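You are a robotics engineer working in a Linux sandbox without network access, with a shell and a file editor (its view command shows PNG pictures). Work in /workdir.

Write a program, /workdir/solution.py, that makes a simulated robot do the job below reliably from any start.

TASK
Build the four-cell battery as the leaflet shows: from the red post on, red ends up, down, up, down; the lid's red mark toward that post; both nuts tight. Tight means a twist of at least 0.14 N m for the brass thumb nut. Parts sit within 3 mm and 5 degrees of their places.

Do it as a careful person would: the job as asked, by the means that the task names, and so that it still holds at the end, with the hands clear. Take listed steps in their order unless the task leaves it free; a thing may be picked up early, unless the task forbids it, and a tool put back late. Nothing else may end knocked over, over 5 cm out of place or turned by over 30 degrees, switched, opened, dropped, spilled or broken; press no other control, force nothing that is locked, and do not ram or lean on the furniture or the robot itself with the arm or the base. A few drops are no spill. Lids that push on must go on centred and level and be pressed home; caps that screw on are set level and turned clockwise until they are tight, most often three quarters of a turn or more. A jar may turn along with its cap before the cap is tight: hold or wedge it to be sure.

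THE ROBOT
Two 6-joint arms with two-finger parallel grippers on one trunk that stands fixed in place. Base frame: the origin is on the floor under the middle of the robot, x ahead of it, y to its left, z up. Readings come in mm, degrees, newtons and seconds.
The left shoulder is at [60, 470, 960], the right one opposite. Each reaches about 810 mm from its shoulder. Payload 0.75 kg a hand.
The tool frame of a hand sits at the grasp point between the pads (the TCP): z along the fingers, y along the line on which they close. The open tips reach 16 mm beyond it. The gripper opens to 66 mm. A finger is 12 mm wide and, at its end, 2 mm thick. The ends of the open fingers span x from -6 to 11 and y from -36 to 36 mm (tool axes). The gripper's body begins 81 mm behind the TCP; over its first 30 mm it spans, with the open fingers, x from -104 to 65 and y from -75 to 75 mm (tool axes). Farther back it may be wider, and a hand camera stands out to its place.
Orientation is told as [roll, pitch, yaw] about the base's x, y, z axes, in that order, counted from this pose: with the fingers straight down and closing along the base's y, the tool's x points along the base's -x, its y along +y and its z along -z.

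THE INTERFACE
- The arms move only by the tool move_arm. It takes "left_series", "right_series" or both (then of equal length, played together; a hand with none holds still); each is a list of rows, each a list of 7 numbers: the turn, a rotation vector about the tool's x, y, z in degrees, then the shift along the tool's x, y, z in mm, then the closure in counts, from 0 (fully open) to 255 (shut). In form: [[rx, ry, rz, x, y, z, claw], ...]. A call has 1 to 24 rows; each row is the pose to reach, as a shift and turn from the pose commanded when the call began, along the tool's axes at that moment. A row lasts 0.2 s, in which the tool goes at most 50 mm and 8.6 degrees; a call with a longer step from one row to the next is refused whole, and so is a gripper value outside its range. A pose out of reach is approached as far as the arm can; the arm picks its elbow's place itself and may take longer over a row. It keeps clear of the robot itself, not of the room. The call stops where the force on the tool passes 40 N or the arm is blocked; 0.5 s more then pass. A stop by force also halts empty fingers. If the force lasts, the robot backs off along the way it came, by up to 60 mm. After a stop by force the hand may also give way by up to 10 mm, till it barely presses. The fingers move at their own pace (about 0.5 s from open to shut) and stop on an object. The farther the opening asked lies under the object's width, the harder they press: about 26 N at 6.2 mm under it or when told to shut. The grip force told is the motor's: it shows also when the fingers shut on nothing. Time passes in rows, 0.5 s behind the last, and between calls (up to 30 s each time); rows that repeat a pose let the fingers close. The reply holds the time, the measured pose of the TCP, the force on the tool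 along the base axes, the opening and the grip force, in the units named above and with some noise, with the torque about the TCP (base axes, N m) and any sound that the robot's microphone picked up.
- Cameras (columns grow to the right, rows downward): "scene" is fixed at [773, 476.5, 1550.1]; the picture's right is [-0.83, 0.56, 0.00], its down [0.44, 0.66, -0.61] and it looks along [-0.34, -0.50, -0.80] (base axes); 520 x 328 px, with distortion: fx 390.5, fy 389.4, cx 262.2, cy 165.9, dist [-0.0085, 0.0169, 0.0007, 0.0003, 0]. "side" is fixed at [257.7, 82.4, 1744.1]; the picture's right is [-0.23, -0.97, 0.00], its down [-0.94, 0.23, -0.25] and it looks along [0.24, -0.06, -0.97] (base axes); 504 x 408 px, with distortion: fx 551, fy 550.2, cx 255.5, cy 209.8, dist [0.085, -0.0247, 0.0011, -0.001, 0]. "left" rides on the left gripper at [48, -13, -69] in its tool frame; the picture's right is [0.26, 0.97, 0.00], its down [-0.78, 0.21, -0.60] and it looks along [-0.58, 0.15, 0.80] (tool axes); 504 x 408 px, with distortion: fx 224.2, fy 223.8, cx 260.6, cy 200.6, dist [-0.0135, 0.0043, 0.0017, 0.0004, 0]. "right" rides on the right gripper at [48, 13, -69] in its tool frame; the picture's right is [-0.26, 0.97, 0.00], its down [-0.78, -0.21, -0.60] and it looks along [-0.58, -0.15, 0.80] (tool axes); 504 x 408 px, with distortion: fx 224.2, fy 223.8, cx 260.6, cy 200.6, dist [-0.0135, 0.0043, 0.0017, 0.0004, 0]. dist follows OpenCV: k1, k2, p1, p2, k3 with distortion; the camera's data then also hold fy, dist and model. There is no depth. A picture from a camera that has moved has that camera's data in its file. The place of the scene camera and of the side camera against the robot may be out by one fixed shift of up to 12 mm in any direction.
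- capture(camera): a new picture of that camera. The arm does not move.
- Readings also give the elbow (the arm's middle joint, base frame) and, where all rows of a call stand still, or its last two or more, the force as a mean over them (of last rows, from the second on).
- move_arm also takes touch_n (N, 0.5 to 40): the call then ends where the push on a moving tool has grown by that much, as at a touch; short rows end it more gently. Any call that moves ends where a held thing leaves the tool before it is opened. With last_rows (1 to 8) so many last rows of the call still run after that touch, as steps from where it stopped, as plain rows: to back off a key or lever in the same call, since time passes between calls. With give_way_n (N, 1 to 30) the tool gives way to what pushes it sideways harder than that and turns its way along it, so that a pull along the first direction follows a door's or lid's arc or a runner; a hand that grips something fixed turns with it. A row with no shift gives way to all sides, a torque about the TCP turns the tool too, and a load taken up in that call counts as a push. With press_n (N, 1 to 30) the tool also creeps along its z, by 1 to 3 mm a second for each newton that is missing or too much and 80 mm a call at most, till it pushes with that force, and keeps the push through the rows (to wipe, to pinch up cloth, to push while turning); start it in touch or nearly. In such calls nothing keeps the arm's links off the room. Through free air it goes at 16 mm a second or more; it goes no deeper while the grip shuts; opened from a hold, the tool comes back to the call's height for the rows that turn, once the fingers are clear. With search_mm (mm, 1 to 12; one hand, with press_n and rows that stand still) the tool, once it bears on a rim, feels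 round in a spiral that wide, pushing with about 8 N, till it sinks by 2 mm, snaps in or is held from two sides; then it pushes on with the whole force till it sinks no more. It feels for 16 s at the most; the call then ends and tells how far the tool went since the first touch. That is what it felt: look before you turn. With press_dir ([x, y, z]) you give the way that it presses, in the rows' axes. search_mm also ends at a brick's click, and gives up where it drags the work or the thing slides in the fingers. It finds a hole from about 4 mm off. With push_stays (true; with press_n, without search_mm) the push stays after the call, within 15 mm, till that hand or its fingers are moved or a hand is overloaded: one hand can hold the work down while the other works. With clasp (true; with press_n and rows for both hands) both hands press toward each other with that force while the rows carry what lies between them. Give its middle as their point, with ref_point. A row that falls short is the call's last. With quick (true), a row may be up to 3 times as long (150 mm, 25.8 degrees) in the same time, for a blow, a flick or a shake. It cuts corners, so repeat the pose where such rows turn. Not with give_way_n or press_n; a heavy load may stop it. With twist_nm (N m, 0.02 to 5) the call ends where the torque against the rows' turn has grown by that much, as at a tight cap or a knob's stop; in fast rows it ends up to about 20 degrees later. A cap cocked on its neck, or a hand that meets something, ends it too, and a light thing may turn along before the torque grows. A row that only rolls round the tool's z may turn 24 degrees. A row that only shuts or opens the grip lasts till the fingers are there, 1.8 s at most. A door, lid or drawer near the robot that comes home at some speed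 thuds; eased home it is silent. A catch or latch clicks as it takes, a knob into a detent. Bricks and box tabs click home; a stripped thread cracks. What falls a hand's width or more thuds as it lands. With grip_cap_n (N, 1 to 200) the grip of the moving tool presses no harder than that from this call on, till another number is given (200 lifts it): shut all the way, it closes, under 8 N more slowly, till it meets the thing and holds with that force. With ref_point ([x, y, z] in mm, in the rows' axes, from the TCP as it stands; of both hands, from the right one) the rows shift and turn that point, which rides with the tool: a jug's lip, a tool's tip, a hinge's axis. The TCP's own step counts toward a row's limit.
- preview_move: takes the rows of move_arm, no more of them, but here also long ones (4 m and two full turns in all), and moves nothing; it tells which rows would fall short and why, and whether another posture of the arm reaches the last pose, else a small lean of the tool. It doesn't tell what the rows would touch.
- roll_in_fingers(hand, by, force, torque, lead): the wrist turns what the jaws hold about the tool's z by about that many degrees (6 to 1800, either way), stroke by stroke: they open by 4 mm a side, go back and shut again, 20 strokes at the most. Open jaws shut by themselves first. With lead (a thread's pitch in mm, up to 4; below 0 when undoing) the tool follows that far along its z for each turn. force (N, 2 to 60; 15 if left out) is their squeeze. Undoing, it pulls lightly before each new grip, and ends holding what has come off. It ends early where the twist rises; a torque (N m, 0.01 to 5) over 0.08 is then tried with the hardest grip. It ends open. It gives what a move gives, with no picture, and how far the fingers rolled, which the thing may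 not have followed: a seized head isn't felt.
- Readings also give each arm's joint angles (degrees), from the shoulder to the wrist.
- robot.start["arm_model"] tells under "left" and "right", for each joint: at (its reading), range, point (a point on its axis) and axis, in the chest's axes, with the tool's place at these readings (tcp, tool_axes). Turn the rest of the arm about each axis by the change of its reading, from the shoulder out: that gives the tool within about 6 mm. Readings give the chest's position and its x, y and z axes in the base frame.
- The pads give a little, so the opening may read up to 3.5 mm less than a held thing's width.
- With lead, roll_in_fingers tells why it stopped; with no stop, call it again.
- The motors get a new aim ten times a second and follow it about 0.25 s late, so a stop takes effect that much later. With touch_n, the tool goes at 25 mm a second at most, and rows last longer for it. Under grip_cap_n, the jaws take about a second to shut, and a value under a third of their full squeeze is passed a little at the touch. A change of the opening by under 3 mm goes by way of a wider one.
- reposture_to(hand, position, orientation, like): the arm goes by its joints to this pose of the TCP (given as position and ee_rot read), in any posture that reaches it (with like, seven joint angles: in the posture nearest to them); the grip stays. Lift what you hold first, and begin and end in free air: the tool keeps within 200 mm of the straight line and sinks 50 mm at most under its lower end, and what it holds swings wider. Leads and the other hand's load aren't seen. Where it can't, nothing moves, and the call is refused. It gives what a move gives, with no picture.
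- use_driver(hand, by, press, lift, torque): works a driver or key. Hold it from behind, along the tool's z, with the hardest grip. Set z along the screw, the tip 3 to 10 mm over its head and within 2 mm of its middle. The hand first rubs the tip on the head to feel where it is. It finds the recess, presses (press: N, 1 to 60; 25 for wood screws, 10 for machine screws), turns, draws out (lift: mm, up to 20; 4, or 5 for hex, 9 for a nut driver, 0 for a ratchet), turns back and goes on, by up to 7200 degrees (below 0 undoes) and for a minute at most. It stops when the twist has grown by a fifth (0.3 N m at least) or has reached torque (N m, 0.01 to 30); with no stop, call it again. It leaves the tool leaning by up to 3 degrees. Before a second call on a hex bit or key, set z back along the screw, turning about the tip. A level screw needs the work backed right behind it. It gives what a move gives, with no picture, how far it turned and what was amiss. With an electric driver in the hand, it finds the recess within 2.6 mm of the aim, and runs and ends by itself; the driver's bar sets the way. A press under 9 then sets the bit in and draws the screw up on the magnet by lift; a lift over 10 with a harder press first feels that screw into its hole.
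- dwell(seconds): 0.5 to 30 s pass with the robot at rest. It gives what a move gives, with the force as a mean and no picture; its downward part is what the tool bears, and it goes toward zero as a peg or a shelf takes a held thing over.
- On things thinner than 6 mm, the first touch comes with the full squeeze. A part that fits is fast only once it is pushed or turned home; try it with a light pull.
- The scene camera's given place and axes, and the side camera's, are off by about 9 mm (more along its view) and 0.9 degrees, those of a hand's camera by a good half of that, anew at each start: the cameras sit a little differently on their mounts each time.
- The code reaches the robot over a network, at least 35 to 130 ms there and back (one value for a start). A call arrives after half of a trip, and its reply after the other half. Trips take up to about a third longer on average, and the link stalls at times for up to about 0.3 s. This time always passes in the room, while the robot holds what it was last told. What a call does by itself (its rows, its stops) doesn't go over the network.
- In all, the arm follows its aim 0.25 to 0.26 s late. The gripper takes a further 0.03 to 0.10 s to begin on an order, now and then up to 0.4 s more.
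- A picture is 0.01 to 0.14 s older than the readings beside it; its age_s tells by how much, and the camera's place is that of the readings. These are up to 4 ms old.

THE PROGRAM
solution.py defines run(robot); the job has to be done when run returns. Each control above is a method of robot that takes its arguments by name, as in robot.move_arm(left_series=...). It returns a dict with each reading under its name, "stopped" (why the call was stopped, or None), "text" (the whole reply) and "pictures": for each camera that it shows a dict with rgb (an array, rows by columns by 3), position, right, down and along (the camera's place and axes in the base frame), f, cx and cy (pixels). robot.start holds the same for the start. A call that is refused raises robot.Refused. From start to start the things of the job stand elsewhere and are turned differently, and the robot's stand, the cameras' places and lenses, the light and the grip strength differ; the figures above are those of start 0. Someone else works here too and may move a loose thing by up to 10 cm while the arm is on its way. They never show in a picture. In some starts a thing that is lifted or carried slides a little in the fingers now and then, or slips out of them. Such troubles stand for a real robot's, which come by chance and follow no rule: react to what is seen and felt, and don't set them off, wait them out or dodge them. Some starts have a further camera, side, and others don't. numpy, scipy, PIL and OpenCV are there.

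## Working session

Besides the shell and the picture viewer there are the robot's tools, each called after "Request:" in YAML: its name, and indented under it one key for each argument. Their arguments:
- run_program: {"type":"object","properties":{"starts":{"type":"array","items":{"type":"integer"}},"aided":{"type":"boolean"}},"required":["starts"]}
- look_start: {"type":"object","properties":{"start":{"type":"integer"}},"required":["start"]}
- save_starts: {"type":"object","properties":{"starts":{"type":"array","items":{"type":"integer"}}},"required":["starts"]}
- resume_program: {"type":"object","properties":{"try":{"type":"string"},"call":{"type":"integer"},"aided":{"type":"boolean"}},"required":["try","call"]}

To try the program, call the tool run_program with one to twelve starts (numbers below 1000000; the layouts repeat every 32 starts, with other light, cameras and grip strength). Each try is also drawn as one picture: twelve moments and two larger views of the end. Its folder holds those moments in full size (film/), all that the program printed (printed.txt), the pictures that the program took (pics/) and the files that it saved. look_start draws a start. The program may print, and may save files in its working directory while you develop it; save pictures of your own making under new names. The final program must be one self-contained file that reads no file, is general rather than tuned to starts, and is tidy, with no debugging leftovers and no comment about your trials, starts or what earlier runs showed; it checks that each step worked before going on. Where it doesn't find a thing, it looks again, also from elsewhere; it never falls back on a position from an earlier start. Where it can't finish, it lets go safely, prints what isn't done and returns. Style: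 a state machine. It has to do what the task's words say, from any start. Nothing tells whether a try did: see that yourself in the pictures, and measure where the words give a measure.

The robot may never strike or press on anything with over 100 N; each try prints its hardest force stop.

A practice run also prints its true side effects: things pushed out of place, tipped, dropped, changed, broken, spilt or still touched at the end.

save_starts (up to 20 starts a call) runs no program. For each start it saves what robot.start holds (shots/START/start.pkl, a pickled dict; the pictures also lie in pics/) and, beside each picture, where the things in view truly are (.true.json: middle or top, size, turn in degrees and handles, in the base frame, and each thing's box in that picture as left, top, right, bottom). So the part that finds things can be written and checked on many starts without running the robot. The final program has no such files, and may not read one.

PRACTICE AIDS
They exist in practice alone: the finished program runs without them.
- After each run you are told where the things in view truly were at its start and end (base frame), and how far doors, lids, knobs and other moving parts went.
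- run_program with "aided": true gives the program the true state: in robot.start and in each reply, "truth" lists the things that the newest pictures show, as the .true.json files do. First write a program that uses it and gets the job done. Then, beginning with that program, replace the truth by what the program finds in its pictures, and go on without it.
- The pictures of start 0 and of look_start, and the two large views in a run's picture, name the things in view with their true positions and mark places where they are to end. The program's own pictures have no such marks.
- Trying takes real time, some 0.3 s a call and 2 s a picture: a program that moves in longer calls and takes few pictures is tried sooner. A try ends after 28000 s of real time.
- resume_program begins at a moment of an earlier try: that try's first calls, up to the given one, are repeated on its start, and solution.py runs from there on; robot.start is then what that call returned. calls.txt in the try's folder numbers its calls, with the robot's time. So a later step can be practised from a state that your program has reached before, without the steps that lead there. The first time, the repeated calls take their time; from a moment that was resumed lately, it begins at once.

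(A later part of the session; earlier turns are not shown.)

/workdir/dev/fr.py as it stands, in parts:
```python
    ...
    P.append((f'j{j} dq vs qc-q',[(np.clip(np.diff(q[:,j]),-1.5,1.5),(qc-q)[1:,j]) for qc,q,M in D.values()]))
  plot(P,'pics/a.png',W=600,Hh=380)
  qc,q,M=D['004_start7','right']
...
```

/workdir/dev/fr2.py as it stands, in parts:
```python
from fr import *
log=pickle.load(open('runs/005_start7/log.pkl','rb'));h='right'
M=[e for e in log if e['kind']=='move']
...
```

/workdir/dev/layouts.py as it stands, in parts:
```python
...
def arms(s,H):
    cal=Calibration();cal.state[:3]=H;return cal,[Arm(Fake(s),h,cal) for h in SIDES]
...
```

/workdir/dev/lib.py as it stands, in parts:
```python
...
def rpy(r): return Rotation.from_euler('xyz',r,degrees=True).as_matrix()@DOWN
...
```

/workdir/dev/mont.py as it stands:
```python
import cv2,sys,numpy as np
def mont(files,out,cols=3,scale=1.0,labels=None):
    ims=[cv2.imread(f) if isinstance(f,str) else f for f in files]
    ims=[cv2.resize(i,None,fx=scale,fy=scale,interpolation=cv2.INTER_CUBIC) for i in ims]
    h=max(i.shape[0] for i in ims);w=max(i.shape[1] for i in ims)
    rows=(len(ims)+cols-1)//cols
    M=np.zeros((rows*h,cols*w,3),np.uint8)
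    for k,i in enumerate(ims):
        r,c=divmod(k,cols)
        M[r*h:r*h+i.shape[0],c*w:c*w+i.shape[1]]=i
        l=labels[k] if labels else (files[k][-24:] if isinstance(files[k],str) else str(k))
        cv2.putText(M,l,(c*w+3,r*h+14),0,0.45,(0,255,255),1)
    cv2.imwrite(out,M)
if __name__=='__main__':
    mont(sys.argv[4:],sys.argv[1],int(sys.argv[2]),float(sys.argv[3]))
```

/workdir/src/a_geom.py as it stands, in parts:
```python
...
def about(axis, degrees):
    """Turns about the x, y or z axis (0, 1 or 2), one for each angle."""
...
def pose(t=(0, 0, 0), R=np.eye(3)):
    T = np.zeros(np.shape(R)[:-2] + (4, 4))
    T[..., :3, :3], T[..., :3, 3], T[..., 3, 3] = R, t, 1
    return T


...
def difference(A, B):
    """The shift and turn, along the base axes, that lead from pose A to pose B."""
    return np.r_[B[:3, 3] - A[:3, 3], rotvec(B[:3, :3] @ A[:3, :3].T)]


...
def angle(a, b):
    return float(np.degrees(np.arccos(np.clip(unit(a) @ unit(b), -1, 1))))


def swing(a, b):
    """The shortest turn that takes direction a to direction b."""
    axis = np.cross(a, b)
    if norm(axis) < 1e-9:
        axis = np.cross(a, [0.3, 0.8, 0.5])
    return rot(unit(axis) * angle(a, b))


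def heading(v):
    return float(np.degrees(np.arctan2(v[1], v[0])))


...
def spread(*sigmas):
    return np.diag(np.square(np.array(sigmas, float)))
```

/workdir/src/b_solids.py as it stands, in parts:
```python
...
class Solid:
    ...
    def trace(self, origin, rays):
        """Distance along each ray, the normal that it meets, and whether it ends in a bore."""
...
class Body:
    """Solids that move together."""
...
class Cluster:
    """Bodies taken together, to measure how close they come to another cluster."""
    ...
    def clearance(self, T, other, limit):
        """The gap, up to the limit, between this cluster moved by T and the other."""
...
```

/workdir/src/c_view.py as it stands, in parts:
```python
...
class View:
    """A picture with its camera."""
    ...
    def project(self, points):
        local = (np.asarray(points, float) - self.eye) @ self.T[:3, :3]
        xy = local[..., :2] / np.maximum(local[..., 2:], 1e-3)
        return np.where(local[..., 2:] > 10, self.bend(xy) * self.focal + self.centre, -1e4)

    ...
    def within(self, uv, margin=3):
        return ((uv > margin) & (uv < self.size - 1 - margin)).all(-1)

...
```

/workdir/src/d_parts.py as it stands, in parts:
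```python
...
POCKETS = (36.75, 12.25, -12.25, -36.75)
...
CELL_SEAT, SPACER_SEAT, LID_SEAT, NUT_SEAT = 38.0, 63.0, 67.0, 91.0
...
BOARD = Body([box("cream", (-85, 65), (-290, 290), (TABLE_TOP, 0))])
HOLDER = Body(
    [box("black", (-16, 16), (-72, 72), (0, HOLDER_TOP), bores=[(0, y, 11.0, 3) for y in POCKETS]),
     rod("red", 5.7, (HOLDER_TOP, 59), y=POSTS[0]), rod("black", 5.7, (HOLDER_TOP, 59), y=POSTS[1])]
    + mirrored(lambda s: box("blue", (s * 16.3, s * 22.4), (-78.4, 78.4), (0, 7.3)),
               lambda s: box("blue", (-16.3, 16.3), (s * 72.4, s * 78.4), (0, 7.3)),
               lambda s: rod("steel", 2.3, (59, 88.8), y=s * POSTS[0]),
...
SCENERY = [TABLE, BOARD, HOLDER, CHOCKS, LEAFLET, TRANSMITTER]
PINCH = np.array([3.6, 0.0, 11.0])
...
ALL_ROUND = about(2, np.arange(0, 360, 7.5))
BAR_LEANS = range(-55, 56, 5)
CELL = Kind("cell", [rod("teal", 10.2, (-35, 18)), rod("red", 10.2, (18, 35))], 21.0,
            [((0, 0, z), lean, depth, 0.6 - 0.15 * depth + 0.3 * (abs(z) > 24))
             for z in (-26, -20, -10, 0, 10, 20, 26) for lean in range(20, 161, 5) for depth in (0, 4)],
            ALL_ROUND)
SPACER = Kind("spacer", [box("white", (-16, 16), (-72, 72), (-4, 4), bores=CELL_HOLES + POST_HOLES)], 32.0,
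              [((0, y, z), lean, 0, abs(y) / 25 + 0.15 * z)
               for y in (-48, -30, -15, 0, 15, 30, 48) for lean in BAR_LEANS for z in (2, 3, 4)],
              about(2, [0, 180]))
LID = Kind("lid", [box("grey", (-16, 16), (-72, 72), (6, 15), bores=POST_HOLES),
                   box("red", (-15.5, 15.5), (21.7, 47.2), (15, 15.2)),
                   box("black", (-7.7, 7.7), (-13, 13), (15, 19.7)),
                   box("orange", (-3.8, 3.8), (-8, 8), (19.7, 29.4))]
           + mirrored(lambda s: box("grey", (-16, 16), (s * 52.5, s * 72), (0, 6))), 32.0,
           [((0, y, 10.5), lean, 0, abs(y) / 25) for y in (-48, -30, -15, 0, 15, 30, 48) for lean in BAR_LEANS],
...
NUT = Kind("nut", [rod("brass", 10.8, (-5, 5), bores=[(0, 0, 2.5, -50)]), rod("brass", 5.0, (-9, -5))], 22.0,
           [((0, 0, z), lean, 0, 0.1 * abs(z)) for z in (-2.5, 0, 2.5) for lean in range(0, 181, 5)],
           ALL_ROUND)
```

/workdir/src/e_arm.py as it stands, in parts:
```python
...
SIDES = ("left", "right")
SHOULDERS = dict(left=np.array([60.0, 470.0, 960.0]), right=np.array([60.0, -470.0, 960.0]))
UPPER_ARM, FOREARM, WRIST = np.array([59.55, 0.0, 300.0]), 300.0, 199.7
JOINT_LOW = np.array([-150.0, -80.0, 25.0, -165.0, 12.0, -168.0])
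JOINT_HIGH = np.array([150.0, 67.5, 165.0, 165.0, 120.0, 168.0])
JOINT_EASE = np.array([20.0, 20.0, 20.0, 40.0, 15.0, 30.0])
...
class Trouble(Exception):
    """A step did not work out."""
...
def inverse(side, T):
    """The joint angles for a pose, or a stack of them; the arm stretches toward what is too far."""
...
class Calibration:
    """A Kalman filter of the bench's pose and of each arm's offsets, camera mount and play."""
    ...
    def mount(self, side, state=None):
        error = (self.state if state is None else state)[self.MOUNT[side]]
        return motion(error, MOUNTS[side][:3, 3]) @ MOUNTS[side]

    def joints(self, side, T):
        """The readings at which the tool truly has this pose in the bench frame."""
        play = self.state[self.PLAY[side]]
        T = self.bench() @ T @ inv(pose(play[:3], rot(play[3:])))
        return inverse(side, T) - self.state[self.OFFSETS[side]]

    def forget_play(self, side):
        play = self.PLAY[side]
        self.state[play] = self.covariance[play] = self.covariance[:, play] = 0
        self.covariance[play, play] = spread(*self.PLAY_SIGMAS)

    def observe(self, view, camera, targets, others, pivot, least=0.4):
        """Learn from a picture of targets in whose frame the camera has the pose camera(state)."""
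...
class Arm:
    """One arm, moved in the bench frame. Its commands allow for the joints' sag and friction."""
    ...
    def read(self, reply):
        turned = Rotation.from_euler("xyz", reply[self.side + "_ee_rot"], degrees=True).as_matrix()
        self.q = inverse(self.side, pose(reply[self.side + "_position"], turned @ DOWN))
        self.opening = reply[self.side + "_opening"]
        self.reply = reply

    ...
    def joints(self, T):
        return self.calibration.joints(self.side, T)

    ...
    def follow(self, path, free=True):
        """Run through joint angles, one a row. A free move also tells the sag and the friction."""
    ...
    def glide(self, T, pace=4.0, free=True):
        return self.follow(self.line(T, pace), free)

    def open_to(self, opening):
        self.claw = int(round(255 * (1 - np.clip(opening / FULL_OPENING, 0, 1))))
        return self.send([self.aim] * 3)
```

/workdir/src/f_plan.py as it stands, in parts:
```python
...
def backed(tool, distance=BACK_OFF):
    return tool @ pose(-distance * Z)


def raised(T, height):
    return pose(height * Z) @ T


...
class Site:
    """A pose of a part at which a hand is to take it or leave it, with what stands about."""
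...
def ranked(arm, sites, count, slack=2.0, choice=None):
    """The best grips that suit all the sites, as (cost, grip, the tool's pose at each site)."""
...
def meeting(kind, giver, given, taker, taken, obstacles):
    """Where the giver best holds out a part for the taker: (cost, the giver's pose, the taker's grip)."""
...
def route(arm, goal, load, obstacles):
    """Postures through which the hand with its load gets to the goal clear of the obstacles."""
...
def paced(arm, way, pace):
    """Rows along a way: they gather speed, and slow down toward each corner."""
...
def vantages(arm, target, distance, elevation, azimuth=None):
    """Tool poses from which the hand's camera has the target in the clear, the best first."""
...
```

```bash
cd /workdir && cat > dev/t11.py <<'E'
from lib import *
for run in ('004_start7','006_start24'):
  L=pickle.load(open(f'runs/{run}/log.pkl','rb'))
  for h in SIDES:
    D=[]
    for i,e in enumerate(L):
        if e['kind']=='pic' and e['h']==h:
            p=e['r']['pictures'][h];r=e['prev'];T=pose(r[h+'_position'],rpy(r[h+'_ee_rot']))
            axes=np.array([p["right"],p["down"],p["along"]],float).T
            C=pose(p['position'],Rotation.from_matrix(axes).as_matrix())
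            nx=[x for x in L[i+1:i+2] if x['kind']=='move']
            D.append(np.r_[difference(MOUNTS[h],inv(T)@C),difference(T,C@inv(MOUNTS[h]))[:3],p.get('age_s',0)])
    D=np.array(D);print(run,h,D.mean(0),D.std(0));print(D[:6])
print({k:v for k,v in p.items() if k!='rgb'});print(r['text'])
E
python3 dev/t11.py
```

```text
004_start7 left [-0.48  1.59  0.09  0.09  0.02  0.05  1.34  0.98  0.16  0.04] [0.58 0.39 0.3  0.04 0.03 0.03 0.14 0.17 0.16 0.01]
[[-1.16  0.42  0.7   0.07  0.04  0.03  1.07  0.87  0.09  0.05]
 [-0.79  1.97  0.13  0.07  0.03  0.1   1.64  1.12  0.    0.05]
 [ 0.27  1.71 -0.42  0.1  -0.05  0.07  1.47  0.65  0.08  0.02]
 [-0.49  1.79  0.08  0.1   0.05  0.05  1.44  0.89  0.03  0.05]
 [-0.24  1.86  0.08  0.1   0.01  0.1   1.44  0.83  0.15  0.05]
 [ 0.62  1.47 -0.05  0.04 -0.05  0.03  1.31  0.74  0.04  0.04]]
004_start7 right [ 0.19  0.06 -0.05  0.03  0.03  0.08 -0.32 -0.07 -0.12  0.04] [0.22 0.23 0.26 0.05 0.05 0.05 0.21 0.2  0.2  0.01]
[[-0.27  0.26  0.09 -0.02  0.01  0.13 -0.16  0.25 -0.07  0.06]
 [ 0.19 -0.08  0.04  0.05  0.17  0.12 -0.42 -0.22 -0.18  0.06]
 [-0.27  0.04  0.13 -0.05  0.08  0.1   0.07  0.18 -0.16  0.06]
 [ 0.15  0.21 -0.27 -0.01  0.03  0.08 -0.34 -0.04  0.06  0.04]
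 [ 0.1   0.59 -0.17  0.06  0.04  0.06 -0.46  0.17 -0.11  0.03]
 [ 0.37  0.15 -0.28  0.1  -0.03  0.24 -0.5  -0.08  0.16  0.03]]
006_start24 left [-0.21  1.55 -0.16  0.01  0.02 -0.01  1.13  1.2   0.1   0.04] [0.45 0.19 0.41 0.03 0.03 0.03 0.21 0.2  0.19 0.01]
[[-0.34  1.84 -0.01  0.06  0.03 -0.01  1.37  1.18  0.01  0.05]
 [-0.17  1.61  0.07  0.    0.05 -0.02  1.14  1.17 -0.1   0.04]
 [-0.25  1.68  0.08  0.    0.04 -0.02  1.25  1.16 -0.09  0.02]
 [-0.23  1.68  0.18  0.01  0.03 -0.02  1.25  1.15 -0.18  0.04]
 [-0.25  1.68  0.08  0.01  0.03 -0.02  1.25  1.16 -0.08  0.03]
 [-0.3   1.6   0.19  0.01  0.04 -0.03  1.24  1.06 -0.19  0.05]]
006_start24 right [ 0.06 -0.06 -0.07 -0.01  0.01  0.01 -0.15 -0.01 -0.01  0.03] [0.23 0.2  0.27 0.04 0.03 0.05 0.32 0.15 0.18 0.01]
[[ 0.27  0.08  0.14 -0.06  0.01 -0.02 -0.3  -0.03 -0.2   0.05]
 [-0.03 -0.07  0.18  0.   -0.03 -0.01  0.11  0.01 -0.15  0.03]
 [-0.11 -0.11  0.07 -0.04 -0.03 -0.03  0.15  0.07 -0.03  0.03]
 [-0.3   0.09  0.17 -0.04  0.01 -0.02  0.14  0.33 -0.14  0.05]
 [-0.03  0.17  0.23  0.01  0.    0.05 -0.04  0.12 -0.22  0.04]
 [-0.03  0.05  0.21 -0.04  0.    0.   -0.01  0.11 -0.21  0.02]]
{'position': array([ 323.4, -111. ,  854.5]), 'right': array([0.54, 0.82, 0.17]), 'down': array([ 0.12, -0.28,  0.95]), 'along': array([ 0.83, -0.5 , -0.25]), 'f': 224.2, 'cx': 260.6, 'cy': 200.6, 'fy': 223.8, 'dist': array([-0.01,  0.  ,  0.  ,  0.  ,  0.  ]), 'model': 'radial', 'age_s': 0.032}
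time: 51.9
left_position: [455.9, 225.9, 834.6]
left_ee_rot: [0.0, -7.9, -39.8]
left_force: [0.0, 0.3, 1.1]
left_wrist_torque: [0.03, 0.0, -0.02]
left_opening: 65.4
left_gripper_force: 0.0
left_joint angles: [31.1, 27.0, 0.0, 97.0, 1.6, 48.3, -9.8]
left_elbow: [222.0, 372.1, 1200.1]
right_position: [394.6, -153.2, 831.7]
right_ee_rot: [1.0, -39.6, -22.6]
right_force: [1.0, 1.9, -0.2]
right_wrist_torque: [-0.09, 0.02, -0.11]
right_opening: 66.0
right_gripper_force: 0.1
right_joint angles: [59.3, 30.1, 0.0, 102.7, -51.9, 53.0, 116.2]
right_elbow: [163.1, -296.1, 1189.8]
right joints allow a turn about the tool's z of: [50.0, -290.0]
chest position: [-0.1, 0.2, 960.0]
chest axes: [[1.0, 0.0, 0.0], [0.0, 1.0, 0.0], [0.0, 0.0, 1.0]]
```

```bash
cd /workdir && python3 - <<'E'
s=open('src/e_arm.py').read()
s=s.replace("[-150.0, -80.0, 25.0, -165.0, 12.0, -168.0]","[-150.0, -80.0, 22.0, -165.0, 12.0, -168.0]").replace("[150.0, 67.5, 165.0","[150.0, 68.3, 165.0")
open('src/e_arm.py','w').write(s)
s=open('src/d_parts.py').read()
s=s.replace("BAR_LEANS = range(-55, 56, 5)","BAR_LEANS, BAR_PLACES = range(-60, 61, 5), range(-50, 51, 10)").replace("for y in (-48, -30, -15, 0, 15, 30, 48)","for y in BAR_PLACES")
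open('src/d_parts.py','w').write(s)
E
cat > src/g_work.py <<'E'
# ----------------------------------------------------------------------------
# The workplace: what is known of it, and the moves and looks that all steps use.
# ----------------------------------------------------------------------------
class Part:
    """A loose part: it lies at a pose, or an arm holds it with a grip."""

    def __init__(self, kind, T):
        self.kind, self.lying, self.arm, self.grip = kind, T, None, None

    @property
    def T(self):
        return self.arm.T @ inv(self.grip) if self.arm else self.lying

    @T.setter
    def T(self, T):
        self.lying = T
        if self.arm:
            self.grip = inv(T) @ self.arm.T

    @property
    def body(self):
        return self.kind.body.at(self.T)

    def pass_to(self, arm):
        T, self.arm = self.T, arm
        self.T = T


class Workplace:
    def __init__(self, robot):
        self.robot, self.calibration = robot, Calibration()
        self.arms = [Arm(robot, side, self.calibration) for side in SIDES]
        self.parts = []

    def other(self, arm):
        return self.arms[arm is self.arms[0]]

    def bodies(self, without=()):
        """The scenery, the parts and the hands."""
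        return ([body for body in SCENERY if body not in without]
                + [part.body for part in self.parts if part not in without]
                + [arm.hand().at(arm.T) for arm in self.arms if arm not in without])

    def load(self, arm):
        return [part for part in self.parts if part.arm is arm]

    def travel(self, arm, goal, pace=40.0):
        """Go to a posture by a free way."""
        held = self.load(arm)
        load = Cluster([arm.hand()] + [part.kind.body.at(inv(part.grip)) for part in held])
        way = route(arm, goal, load, Cluster(self.bodies([arm] + held)))
        if not arm.follow(paced(arm, way, pace)):
            raise Trouble(f"the {arm.side} arm was stopped: {arm.reply['stopped']}")

    def park(self, arm):
        outward = np.sign(SHOULDERS[arm.side][1])
        goal = inverse(arm.side, pose((330, 300 * outward, 1010), about(2, -30 * outward) @ DOWN))
        if np.abs(goal - arm.q).max() > 4:
            self.travel(arm, goal, 55.0)

    def picture(self, camera):
        return View(self.robot.capture(camera=camera)["pictures"][camera])

    def look(self, arm):
        """A picture from this hand, with its camera placed by the holder and the board."""
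        view, calibration = self.picture(arm.side), self.calibration
        calibration.forget_play(arm.side)
        calibration.observe(
            view, lambda state: calibration.tool(arm.side, arm.q, state) @ calibration.mount(arm.side, state),
            [HOLDER, BOARD], self.bodies([HOLDER, BOARD]), arm.T[:3, 3])
        return view

    def learn_mount(self, arm, view):
        """Place the camera on its hand by the finger tips that it sees."""
        backdrop = Body([box("table", (-900, 900), (-900, 900), (100, 110))])
        T = view.T
        self.calibration.observe(view, lambda state: self.calibration.mount(arm.side, state),
                                 [arm.hand()], [backdrop], PINCH, least=0.25)
        view.T = T

    def refit(self, part, view, covariance, least=0.45):
        """Correct the part's pose from a picture, if the picture bears it out."""
        fit = view.fit([part.body], self.bodies([part]), part.T[:3, 3], covariance)
        if fit.share > least:
            part.T = fit.move @ part.T
        return fit

    def watch(self, arm, points, distance, elevation, azimuth=None):
        """Bring the hand's camera to where it sees these points, and look."""
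        points = np.atleast_2d(points)
        obstacles, hand = Cluster(self.bodies([arm])), Cluster([arm.hand()])
        lens = View(self.robot.start["pictures"][arm.side])
        best = (0.0, None)
        for rank, tool in enumerate(vantages(arm, points.mean(0), distance, elevation, azimuth)[:400]):
            lens.T = tool @ self.calibration.mount(arm.side)
            uv = lens.project(points)
            depth = lens.trace([arm.hand().at(tool)] + self.bodies([arm]), uv)[0]
            seen = (lens.within(uv, 12) & (depth > norm(points - lens.eye, axis=1) - 14)).mean()
            if seen - rank / 600 > best[0] and hand.clearance(tool, obstacles, 25) >= 25:
                best = (seen - rank / 600, tool)
            if best[0] > 1 - (rank + 1) / 600:
                break
        if best[1] is None:
            raise Trouble(f"the {arm.side} hand has no view of {np.round(points.mean(0))}")
        self.travel(arm, arm.joints(best[1]), 55.0)
        return self.look(arm)


E
cat > dev/recorder.py <<'E'
import pickle as _pickle, time as _time
np.set_printoptions(precision=2,suppress=True,linewidth=170)
class Recorder:
    def __init__(s,robot):
        s.robot=robot;s.start=robot.start;s.Refused=robot.Refused;s.log=[('start',{},s.strip(robot.start))]
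    def strip(s,r):
        r=dict(r);r.pop('text',None)
        if r.get('pictures'): r['pictures']={k:{a:b for a,b in p.items() if a!='rgb'} for k,p in r['pictures'].items()}
        return r
    def __getattr__(s,name):
        def call(**kw):
            r=getattr(s.robot,name)(**kw);s.log.append((name,kw,s.strip(r)));return r
        return call
    def save(s): _pickle.dump(s.log,open('log.pkl','wb'))
def truth_parts(start):
    T=start['truth'];H=np.array([t for t in T if t['name']=='cell holder'][0]['centre']);H[2]=758.8
    P=[]
    for t in T:
        c=np.array(t['centre'])-H
        if t['name']=='teal cell': P.append(Part(CELL,pose(c,about(0,90))))
        if t['name']=='white spacer': P.append(Part(SPACER,pose(c,about(2,t['yaw']+90)@about(1,-t['tilt']))))
        if t['name']=='grey contact lid': P.append(Part(LID,pose((c[0],c[1],0),about(2,t['yaw']+90))))
        if t['name']=='brass thumb nut': P.append(Part(NUT,pose(c+2*Z)))
    return H,P
def lean(T): return f'{angle(-T[:3,2],Z):.0f}@{heading(-T[:3,2]):.0f}'
def run(robot):
    import traceback
    R=Recorder(robot);t=_time.process_time()
    try: main(R)
    except Exception: print(traceback.format_exc()[-1500:])
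    finally: R.save();print('calls',len(R.log)-1,'cpu',round(_time.process_time()-t))
E
cat > dev/build.py <<'E'
import sys,glob
s=''.join(open(f).read() for f in sorted(glob.glob('/workdir/src/*.py'))).rstrip()+'\n'
if len(sys.argv)>1:
    s+='\n\n'+open('/workdir/dev/recorder.py').read()+''.join(open(f).read() for f in sys.argv[1:])
open('/workdir/solution.py','w').write(s)
E
cat > dev/replay.py <<'E'
from lib import *
class End(BaseException): pass
class Replay:
    class Refused(Exception): pass
    def __init__(s,run,strict=False):
        s.dir=glob.glob(f'/workdir/runs/{run}*')[0];s.log=pickle.load(open(s.dir+'/log.pkl','rb'));s.n=0;s.strict=strict
        s.files={c:sorted(glob.glob(f'{s.dir}/pics/*_{c}.png')) for c in('left','right','scene','side')};s.used={c:0 for c in s.files}
        s.start=s.fill(s.log[0][2])
    def fill(s,r):
        for c,p in (r.get('pictures') or {}).items():
            s.file=s.files[c][s.used[c]];p['rgb']=cv2.imread(s.file)[...,::-1].copy();s.used[c]+=1
        return r
    def __getattr__(s,name):
        def call(**kw):
            s.n+=1
            if s.n>=len(s.log) or s.log[s.n][0]!=name: print('replay ends at',s.n,name);raise End()
            return s.fill(s.log[s.n][2])
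        return call
E
cat > dev/x0.py <<'E'
def corners(x,y,z=0): return np.array([(a,b,z) for a in np.linspace(*x,3) for b in np.linspace(*y,5)])
def show(tag,f): print(' ',tag,f'share {f.share:.2f} n {f.count}','sd',np.sqrt(np.diag(f.covariance)))
def setup(robot):
    W=Workplace(robot);H,W.parts=truth_parts(robot.start);W.calibration.state[:3]=H+[3,-3,2]
    for a in W.arms: W.park(a)
    for a in W.arms:
        s=1 if a.side=='left' else -1
        v=W.watch(a,corners((-100,60),(0,s*280)),260,65);W.learn_mount(a,v)
        a.open_to(30);v=W.look(a);W.learn_mount(a,v)
        v=W.watch(a,corners((-22,22),(-78,78)),170,50);W.learn_mount(a,v)
        a.open_to(66)
        W.park(a)
        print(a.side,W.calibration.state[:4]-np.r_[H,0],'off',W.calibration.state[Calibration.OFFSETS[a.side]],'mount',W.calibration.state[Calibration.MOUNT[a.side]][:3])
    return W
def pick(W,arm,part,grip,tool):
    kind=part.kind;G=inv(part.T)@tool
    arm.open_to(66);W.travel(arm,arm.joints(backed(tool)))
    v=W.look(arm);T0=part.T;f=W.refit(part,v,spread(3,3,1,1,1,2));print('  pick fit',round(f.share,2),difference(T0,part.T))
    tool=part.T@G
    arm.open_to(kind.width+TAKE_GAP);arm.glide(tool);print('  at grasp miss',difference(tool,arm.T))
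    part.pass_to(arm);arm.open_to(0);print('  opening',arm.opening,arm.reply[arm.side+'_gripper_force'])
    arm.glide(raised(arm.T,30),6)
    g=part.grip;v=W.look(arm);f=W.refit(part,v,spread(2,2,2,3,3,3));print('  in hand',round(f.share,2),difference(inv(G),inv(part.grip)),'opening',arm.opening)
def handover(W,part,taker,taken):
    giver=part.arm;kind=part.kind
    cost,out,grip=meeting(kind,giver,part.grip,taker,taken,Cluster(W.bodies([part]+W.arms)))
    print('  meeting',round(cost,1),(out@inv(part.grip))[:3,3],lean(out),lean(out@inv(part.grip)@grip))
    W.travel(giver,giver.joints(out))
    v=W.look(giver);T0=part.T;f=W.refit(part,v,spread(2,2,2,3,3,3));print('  giver fit',round(f.share,2),difference(T0,part.T))
    taker.open_to(kind.width+TAKE_GAP);W.travel(taker,taker.joints(backed(part.T@grip)))
    v=W.look(taker);T0=part.T;f=W.refit(part,v,spread(2,2,2,1.5,1.5,1.5));print('  taker fit',round(f.share,2),difference(T0,part.T))
    tool=part.T@grip;taker.glide(tool);print('  at grasp miss',difference(tool,taker.T),taker.reply['stopped'])
    part.pass_to(taker);taker.open_to(0);print('  opening',taker.opening)
    giver.open_to(kind.width+TAKE_GAP);giver.glide(backed(giver.T),8);W.park(giver)
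    v=W.look(taker);f=W.refit(part,v,spread(2,2,2,3,3,3));print('  in hand',round(f.share,2),difference(inv(grip),inv(part.grip)),'opening',taker.opening)
def aimed(part,goal):
    T=part.T
    if part.kind.round: return pose(goal[:3,3],swing(T[:3,2],goal[:3,2])@T[:3,:3])
    return min(goal@part.kind.turns,key=lambda G:norm(difference(G,T)))
def fetch(W,part,goal,rise):
    kind=part.kind;O=W.bodies([part]+W.arms)
    take=Site(kind,part.T,O,TAKE_GAP,25,.3);leave=Site(kind,goal,O,LEAVE_GAP,rise,1.)
    D=sorted([(r[0],a,r) for a in W.arms for r in ranked(a,[take,leave],1)],key=lambda x:x[0])
    L=sorted([(r[0],a,r) for a in W.arms for r in ranked(a,[leave],1) if ranked(W.other(a),[take],1)],key=lambda x:x[0])
    if D and (not L or D[0][0]<L[0][0]+3):
        c,arm,(_,grip,tools)=D[0];print(kind.name,'direct',arm.side,round(c,1),lean(tools[0]),lean(tools[1]));pick(W,arm,part,grip,tools[0])
    else:
        c,arm,(_,grip,tools)=L[0];giver=W.other(arm);best=(np.inf,)
        for c1,g1,t1 in ranked(giver,[take],60)[::6]:
            m=meeting(kind,giver,g1,arm,grip,Cluster(O))
            if c1+m[0]<best[0]: best=(c1+m[0],g1,t1[0])
            if best[0]<c1+1.5: break
        print(kind.name,'handover to',arm.side,round(c,1),round(best[0],1),lean(best[2]),lean(tools[0]))
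        pick(W,giver,part,best[1],best[2]);handover(W,part,arm,grip)
    c,tool=leave.best(arm,part.grip);print('  place cost',round(c,1))
    if tool is None: tool=tools[-1]
    W.travel(arm,arm.joints(raised(tool,rise+8)))
    return arm
def state(arm,part,goal,tag):
    d=difference(aimed(part,goal),part.T)
    print(f'  {tag:8}',d,'F',np.array(arm.reply.get(arm.side+'_mean force',arm.reply[arm.side+'_force'])),'lag',arm.aim-arm.q)
E
cat > dev/x1.py <<'E'
def main(robot):
    W=setup(robot)
    for k,y in enumerate(POCKETS[:2]):
        part=min([p for p in W.parts if p.kind is CELL and p.T[2,3]<20],key=lambda p:norm(p.T[:3,3]))
        goal=pose((0,y,CELL_SEAT),about(0,180*(k%2)))
        arm=fetch(W,part,goal,22)
        for rise in (24,20):
            v=W.look(arm);T0=part.T;f=W.refit(part,v,spread(1.5,1.5,1.5,2,2,2));show('hover',f);print('   moved',difference(T0,part.T))
            arm.glide(raised(aimed(part,goal),rise)@part.grip,3);state(arm,part,goal,'hover')
        for rise in (11,5,0,-4):
            arm.glide(raised(aimed(part,goal),rise)@part.grip,2,free=False);state(arm,part,goal,f'to {rise}')
        v=W.look(arm);f=W.refit(part,v,spread(1.5,1.5,1.5,2,2,2));state(arm,part,goal,'seen')
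        if part.T[2,3]>CELL_SEAT+6:
            T=raised(aimed(part,goal),6)@part.grip
            for r in (1.5,3):
                arm.follow(arm.joints(np.array([pose((r*np.cos(a),r*np.sin(a),0))@T for a in np.arange(20)*.7])),free=False);state(arm,part,goal,f'wiggle {r}')
                if part.T[2,3]<CELL_SEAT+10: break
            arm.glide(aimed(part,goal)@part.grip,2,free=False)
            v=W.look(arm);f=W.refit(part,v,spread(1.5,1.5,1.5,2,2,2));state(arm,part,goal,'seen')
        part.pass_to(None);arm.open_to(CELL.width+LEAVE_GAP);arm.glide(backed(arm.T),5)
        v=W.look(arm);f=W.refit(part,v,spread(1.5,1.5,3,2,2,2));state(arm,part,goal,'left')
        W.park(arm);print('sag',arm.sag,'fr',arm.friction)
E
python3 dev/build.py dev/x0.py dev/x1.py && python3 -c "import ast;ast.parse(open('solution.py').read())"
```

```text
(no output)
```

Request:
run_program:
  starts: [1]
  aided: true

```text
start 1: the program ran to its end; ended at 211 s after 87 calls; force stops 0; side effects: none; picture: runs/008_start1/film.png
truly, at the start (base frame, mm): teal cell middle [440.0, 150.0, 769.0], turned 0.0 degrees; teal cell middle [440.0, 45.0, 769.0], turned 0.0 degrees; teal cell middle [500.0, 150.0, 769.0], turned 0.0 degrees; teal cell middle [500.0, 45.0, 769.0], turned 0.0 degrees; white spacer middle [440.0, -275.0, 763.0], turned -90.0 degrees; grey contact lid middle [510.0, -275.0, 774.0], turned -90.0 degrees; brass thumb nut middle [423.0, -101.0, 766.0], turned 73.0 degrees; brass thumb nut middle [374.0, -28.0, 757.0], turned 163.0 degrees; roll stick middle [495.0, 302.0, 816.0], turned to -0.0 degrees (shut -25.0, open 25.0); cell holder middle [485.0, -90.0, 807.0], turned -90.0 degrees; transmitter power button middle [495.0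, 350.0, 792.0], slid to -0.0 (shut 0.0, open 2.0); cream pack board middle [475.0, -90.0, 758.0], turned -90.0 degrees; radio transmitter middle [518.0, 350.0, 771.0], turned -90.0 degrees; throttle stick middle [483.0, 398.0, 813.0], turned to -25.0 degrees (shut -25.0, open 25.0); arming switch middle [550.0, 418.0, 806.0], turned to -25.0 degrees (shut -25.0, open 25.0); cell leaflet middle [655.0, -60.0, 883.0], turned -90.0 degrees
truly, at the end (base frame, mm): teal cell middle [440.0, 150.0, 770.0], turned 180.0 degrees; teal cell middle [487.0, -66.0, 804.0], turned -111.0 degrees; teal cell middle [500.0, 150.0, 770.0], turned 180.0 degrees; teal cell middle [442.0, -64.0, 770.0], turned -177.0 degrees; white spacer middle [440.0, -275.0, 763.0], turned -90.0 degrees; grey contact lid middle [510.0, -275.0, 774.0], turned -90.0 degrees; brass thumb nut middle [423.0, -101.0, 766.0], turned 73.0 degrees; brass thumb nut middle [374.0, -28.0, 757.0], turned 163.0 degrees; roll stick middle [495.0, 302.0, 816.0], turned to -0.0 degrees (shut -25.0, open 25.0); throttle stick middle [483.0, 398.0, 813.0], turned to -25.0 degrees (shut -25.0, open 25.0); transmitter power button middle [495.0, 350.0, 792.0], slid to -0.0 (shut 0.0, open 2.0); radio transmitter middle [518.0, 350.0, 771.0], turned -90.0 degrees; arming switch middle [550.0, 418.0, 806.0], turned to -25.0 degrees (shut -25.0, open 25.0); cell holder middle [486.0, -91.0, 807.0], turned -90.0 degrees; cream pack board middle [475.0, -90.0, 758.0], turned -90.0 degrees; tare button middle [682.0, 375.0, 772.0], slid to -0.0 (shut 0.0, open 2.0)
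truly, parts that move: roll stick turns from -25 (shut) to 25 (open) degrees: -0 at the start, -0 to -0 on the way, -0 at the end; transmitter power button slides from 0 (shut) to 2 (open) mm: -0 at the start, -0 to -0 on the way, -0 at the end; throttle stick turns from -25 (shut) to 25 (open) degrees: -25 at the start, -25 to -25 on the way, -25 at the end; arming switch turns from -25 (shut) to 25 (open) degrees: -25 at the start, -25 to -25 on the way, -25 at the end; tare button slides from 0 (shut) to 2 (open) mm: -0 at the start, -0 to -0 on the way, -0 at the end; motor bell turns from 0 (shut) to 360 (open) degrees: 0 at the start, 0 to 0 on the way, 0 at the end; pliers handle turns from 0 (shut) to 35 (open) degrees: 0 at the start, 0 to 0 on the way, 0 at the end
  to -4    [ 5.73  6.38 13.35  1.59 -1.53 -0.  ] F [-3.8 -3.5 14.1] lag [-0.03  1.37  1.05 -0.38 -0.27  0.32]
  seen     [ 5.14  5.42 13.44 -0.12  0.2  -0.  ] F [-3.8 -3.5 14.1] lag [-0.03  1.37  1.05 -0.38 -0.27  0.32]
  wiggle 1.5 [ 2.53  3.17 13.44  0.68 -0.23  0.  ] F [-6.9 -7.4  5.7] lag [ 0.17  0.69 -0.04 -0.67 -0.1   0.56]
  wiggle 3 [ 3.27  4.23 13.21  0.47 -0.18  0.  ] F [-6.1 -7.   5.1] lag [ 0.12  0.6   0.15 -0.57 -0.36  0.66]
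  seen     [ 5.03  6.79 13.02 -0.04 -0.09 -0.  ] F [ 3.   2.7 12.5] lag [ 0.05  0.74  1.4  -0.53 -0.32  0.07]
  left     [ 5.03  6.79 13.02 -0.04 -0.09 -0.  ] F [ 4.6  4.5 -3. ] lag [-0.14 -1.46  0.41 -0.13 -0.02 -0.02]
sag [ 0.1  -0.38  0.   -0.2  -0.22  0.19] fr [0.05 0.5  0.36 0.22 0.35 0.25]
cell direct left 2.6 30@90 60@83
  pick fit 0.74 [-0.44 -0.06  0.45 -0.66 -0.   -0.02]
  at grasp miss [ 0.09  0.02  0.1  -0.14  0.16 -0.38]
  opening 24.8 33.0
  in hand 0.82 [-0.78  0.02  1.99  0.08 -0.41  0.47] opening 19.8
  place cost 1.5
  hover share 0.94 n 45 sd [0.31 0.54 0.4  0.67 0.58 2.  ]
   moved [ 0.54  1.25  2.21 -2.03  0.76  0.  ]
  hover    [ 0.4   0.48 22.77  0.54  0.11  0.  ] F [-6.8  6.3  1.5] lag [-0.15 -0.07  0.4  -0.78 -0.48  0.67]
  hover share 0.92 n 47 sd [0.34 0.52 0.4  0.67 0.63 2.  ]
   moved [ 0.05  0.17  0.34 -0.06  0.09  0.  ]
  hover    [ 0.56 -0.47 20.51  0.03  0.13 -0.  ] F [-4.4  3.4  1.5] lag [-0.17 -0.17  0.69 -0.7  -0.57  0.65]
  to 11    [ 1.94 -1.05 15.67 -0.23 -0.04 -0.  ] F [-0.9  1.4  2. ] lag [-0.22 -0.05  0.96 -0.85 -0.71  1.12]
  to 5     [ 3.97 -3.66 15.21 -1.22 -0.22  0.  ] F [ 3.6 -1.9  7.1] lag [-0.23  0.05  1.26  0.1  -0.47  0.75]
  to 0     [ 5.09 -5.12 15.37 -1.68 -0.42 -0.  ] F [ 4.1 -1.7  8. ] lag [-0.21  0.36  1.4   0.54 -0.42  0.77]
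  to -4    [ 6.36 -6.39 15.24 -2.15 -0.68 -0.  ] F [ 4.4 -2.1  8.9] lag [-0.22  0.52  1.55  0.89 -0.35  0.56]
  seen     [ 5.42 -5.94 15.15 -1.65 -0.43 -0.  ] F [ 4.4 -2.1  8.9] lag [-0.22  0.52  1.55  0.89 -0.35  0.56]
  wiggle 1.5 [ 2.52 -3.13 15.41 -0.76 -0.28  0.  ] F [ 3.  -2.9 -0.3] lag [ 0.19 -1.    1.29 -0.6  -0.64  1.07]
  wiggle 3 [ 3.39 -4.35 15.62 -0.91 -0.46  0.  ] F [ 5.6 -4.9  0. ] lag [ 0.39 -1.22  1.69 -0.54 -0.52  1.11]
  seen     [ 5.78 -4.46 15.29 -1.74 -0.68 -0.  ] F [ 5.7 -3.9  6.7] lag [-0.03  0.4   1.26  0.42 -0.31  0.44]
  left     [ 5.78 -4.46 15.29 -1.74 -0.68 -0.  ] F [ 8.1 -6.8 -3.4] lag [ 0.17 -1.78  0.83 -0.22 -0.06  0.39]
sag [-0.05 -0.56  0.27 -0.15 -0.16  0.14] fr [0.12 0.51 0.13 0.21 0.31 0.08]
calls 87 cpu 38
```

```bash
cd /workdir && head -32 runs/008_start1/printed.txt | cut -c1-200; ls runs/008_start1/pics | grep png | tr '\n' ' '
```

```text
left [-8.04 -4.68  2.39 -0.14] off [ 0.39 -0.43  0.1  -2.8   1.32 -3.6 ] mount [-2.4   1.46  0.37]
right [-2.15  1.94 -0.66  0.19] off [-1.15  0.33 -0.47  3.63  0.37 -2.73] mount [ 4.28  0.51 -1.78]
cell handover to right 0.1 1.5 20@90 20@-120
  pick fit 0.85 [-0.22  0.24  0.31 -0.51 -0.    0.23]
  at grasp miss [ 1.86 -0.77  1.99  0.03 -0.37  0.28]
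  opening 19.8 32.9
  in hand 0.67 [ 1.2  -0.34  0.52  0.67  0.02  0.75] opening 19.8
  meeting 0.5 [-50.   0.  80.] 37@115 64@-115
  giver fit 0.8 [-0.2   1.82  1.11  1.9  -0.36  1.44]
  taker fit 0.8 [ 1.7  -1.47  0.16  0.21 -0.13 -0.77]
  at grasp miss [ 0.16  2.13  1.71 -0.11 -0.54  0.33] None
  opening 19.8
  in hand 0.75 [-3.16 -0.16 -1.48  0.55 -2.25  0.42] opening 19.8
  place cost 0.0
  hover share 0.69 n 67 sd [0.33 0.3  0.45 0.38 0.4  2.  ]
   moved [-0.17 -0.09 -0.04 -0.17 -0.11  0.  ]
  hover    [-3.27  0.58 21.51 -0.52  0.54 -0.  ] F [-2.  -2.4  1.3] lag [-0.19 -0.03  0.65 -0.03 -0.86  0.09]
  hover share 0.60 n 62 sd [0.36 0.29 0.45 0.4  0.47 2.  ]
   moved [ 0.06 -0.09  0.07  0.18  0.22 -0.  ]
  hover    [-0.12  1.28 21.45 -0.04 -0.22 -0.  ] F [0.9 1.3 1.2] lag [-0.11  0.09  0.58 -0.25 -0.63  0.05]
  to 11    [ 0.52  2.3  13.59  0.16 -0.28  0.  ] F [-0.3 -0.2  4.6] lag [-0.15  0.17  0.77  0.23 -0.68 -0.35]
  to 5     [ 3.78  3.96 13.43  0.94 -0.9  -0.  ] F [ 1.8  1.6 10.2] lag [ 0.    0.62  0.88  0.02 -0.25 -0.22]
  to 0     [ 4.73  5.36 13.36  1.34 -1.22 -0.  ] F [-1.1 -0.6 12.2] lag [ 0.03  1.03  0.98 -0.48 -0.29  0.26]
  to -4    [ 5.73  6.38 13.35  1.59 -1.53 -0.  ] F [-3.8 -3.5 14.1] lag [-0.03  1.37  1.05 -0.38 -0.27  0.32]
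  seen     [ 5.14  5.42 13.44 -0.12  0.2  -0.  ] F [-3.8 -3.5 14.1] lag [-0.03  1.37  1.05 -0.38 -0.27  0.32]
  wiggle 1.5 [ 2.53  3.17 13.44  0.68 -0.23  0.  ] F [-6.9 -7.4  5.7] lag [ 0.17  0.69 -0.04 -0.67 -0.1   0.56]
  wiggle 3 [ 3.27  4.23 13.21  0.47 -0.18  0.  ] F [-6.1 -7.   5.1] lag [ 0.12  0.6   0.15 -0.57 -0.36  0.66]
  seen     [ 5.03  6.79 13.02 -0.04 -0.09 -0.  ] F [ 3.   2.7 12.5] lag [ 0.05  0.74  1.4  -0.53 -0.32  0.07]
  left     [ 5.03  6.79 13.02 -0.04 -0.09 -0.  ] F [ 4.6  4.5 -3. ] lag [-0.14 -1.46  0.41 -0.13 -0.02 -0.02]
sag [ 0.1  -0.38  0.   -0.2  -0.22  0.19] fr [0.05 0.5  0.36 0.22 0.35 0.25]
cell direct left 2.6 30@90 60@83
  pick fit 0.74 [-0.44 -0.06  0.45 -0.66 -0.   -0.02]
000_left.png 000_right.png 000_scene.png 000_side.png 005_left.png 007_left.png 011_left.png 019_right.png 021_right.png 024_right.png 030_left.png 037_left.png 039_left.png 045_right.png 053_right.png 057_right.png 059_right.png 067_right.png 072_right.png 075_right.png 081_left.png 087_left.png 091_left.png 093_left.png 100_left.png 105_left.png 109_left.png 
```

View /workdir/runs/008_start1/film.png

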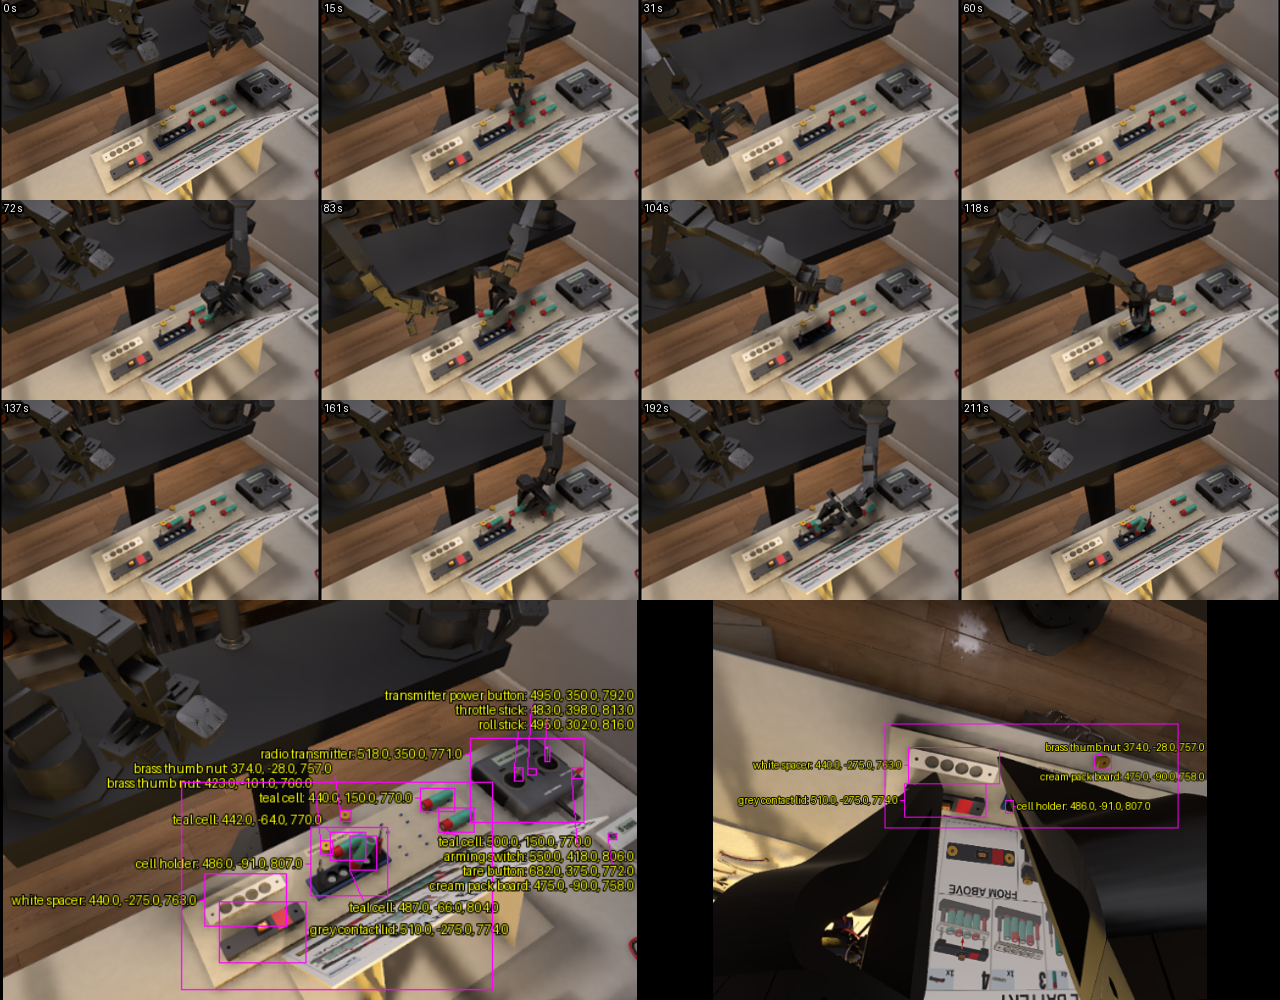

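```bash
cd /workdir && cat > dev/t12.py <<'E'
from lib import *
from fr import plot
L=[e for e in pickle.load(open('runs/005_start7/log.pkl','rb')) if e['kind']=='move' and e['h']=='right']
h='right'
qc=np.array([inverse(h,pose(e['cp'],e['cR'])) for e in L]);q=np.array([inverse(h,pose(e['r'][h+'_position'],rpy(e['r'][h+'_ee_rot']))) for e in L])
n=np.arange(len(L));k=slice(6,None)
def lines(title,S,W=1500,H=170):
    im=np.full((H,W,3),255,np.uint8);Y=np.concatenate(S);y0,y1=Y.min(),Y.max()
    for s,c in zip(S,[(255,0,0),(0,0,255),(0,150,0)]):
        p=np.c_[np.linspace(5,W-5,len(s)),H-5-(s-y0)/(y1-y0)*(H-10)].astype(np.int32);cv2.polylines(im,[p],False,c,1,cv2.LINE_AA)
        for x in p: cv2.circle(im,tuple(map(int,x)),2,c,-1)
    cv2.putText(im,f'{title} [{y0:.2f},{y1:.2f}]',(4,14),0,.5,(0,0,0));im[-1]=0;return im
cv2.imwrite('pics/a.png',np.vstack([lines(f'j{j}',[qc[k,j],q[k,j]]) for j in range(6)]))
print([e['n'] for e in L][:60])
E
python3 dev/t12.py
```

```text
[14, 1, 1, 1, 1, 1, 1, 1, 1, 1, 1, 1, 1, 1, 1, 1, 1, 1, 1, 1, 1, 1, 1, 1, 1, 1, 1, 1, 1, 1, 1, 1, 1, 1, 1, 1, 1, 1, 1, 1, 1, 1, 1, 1, 1, 1, 1, 1, 1, 1, 1, 1, 1, 1, 1, 1, 1, 1, 1, 1]
```

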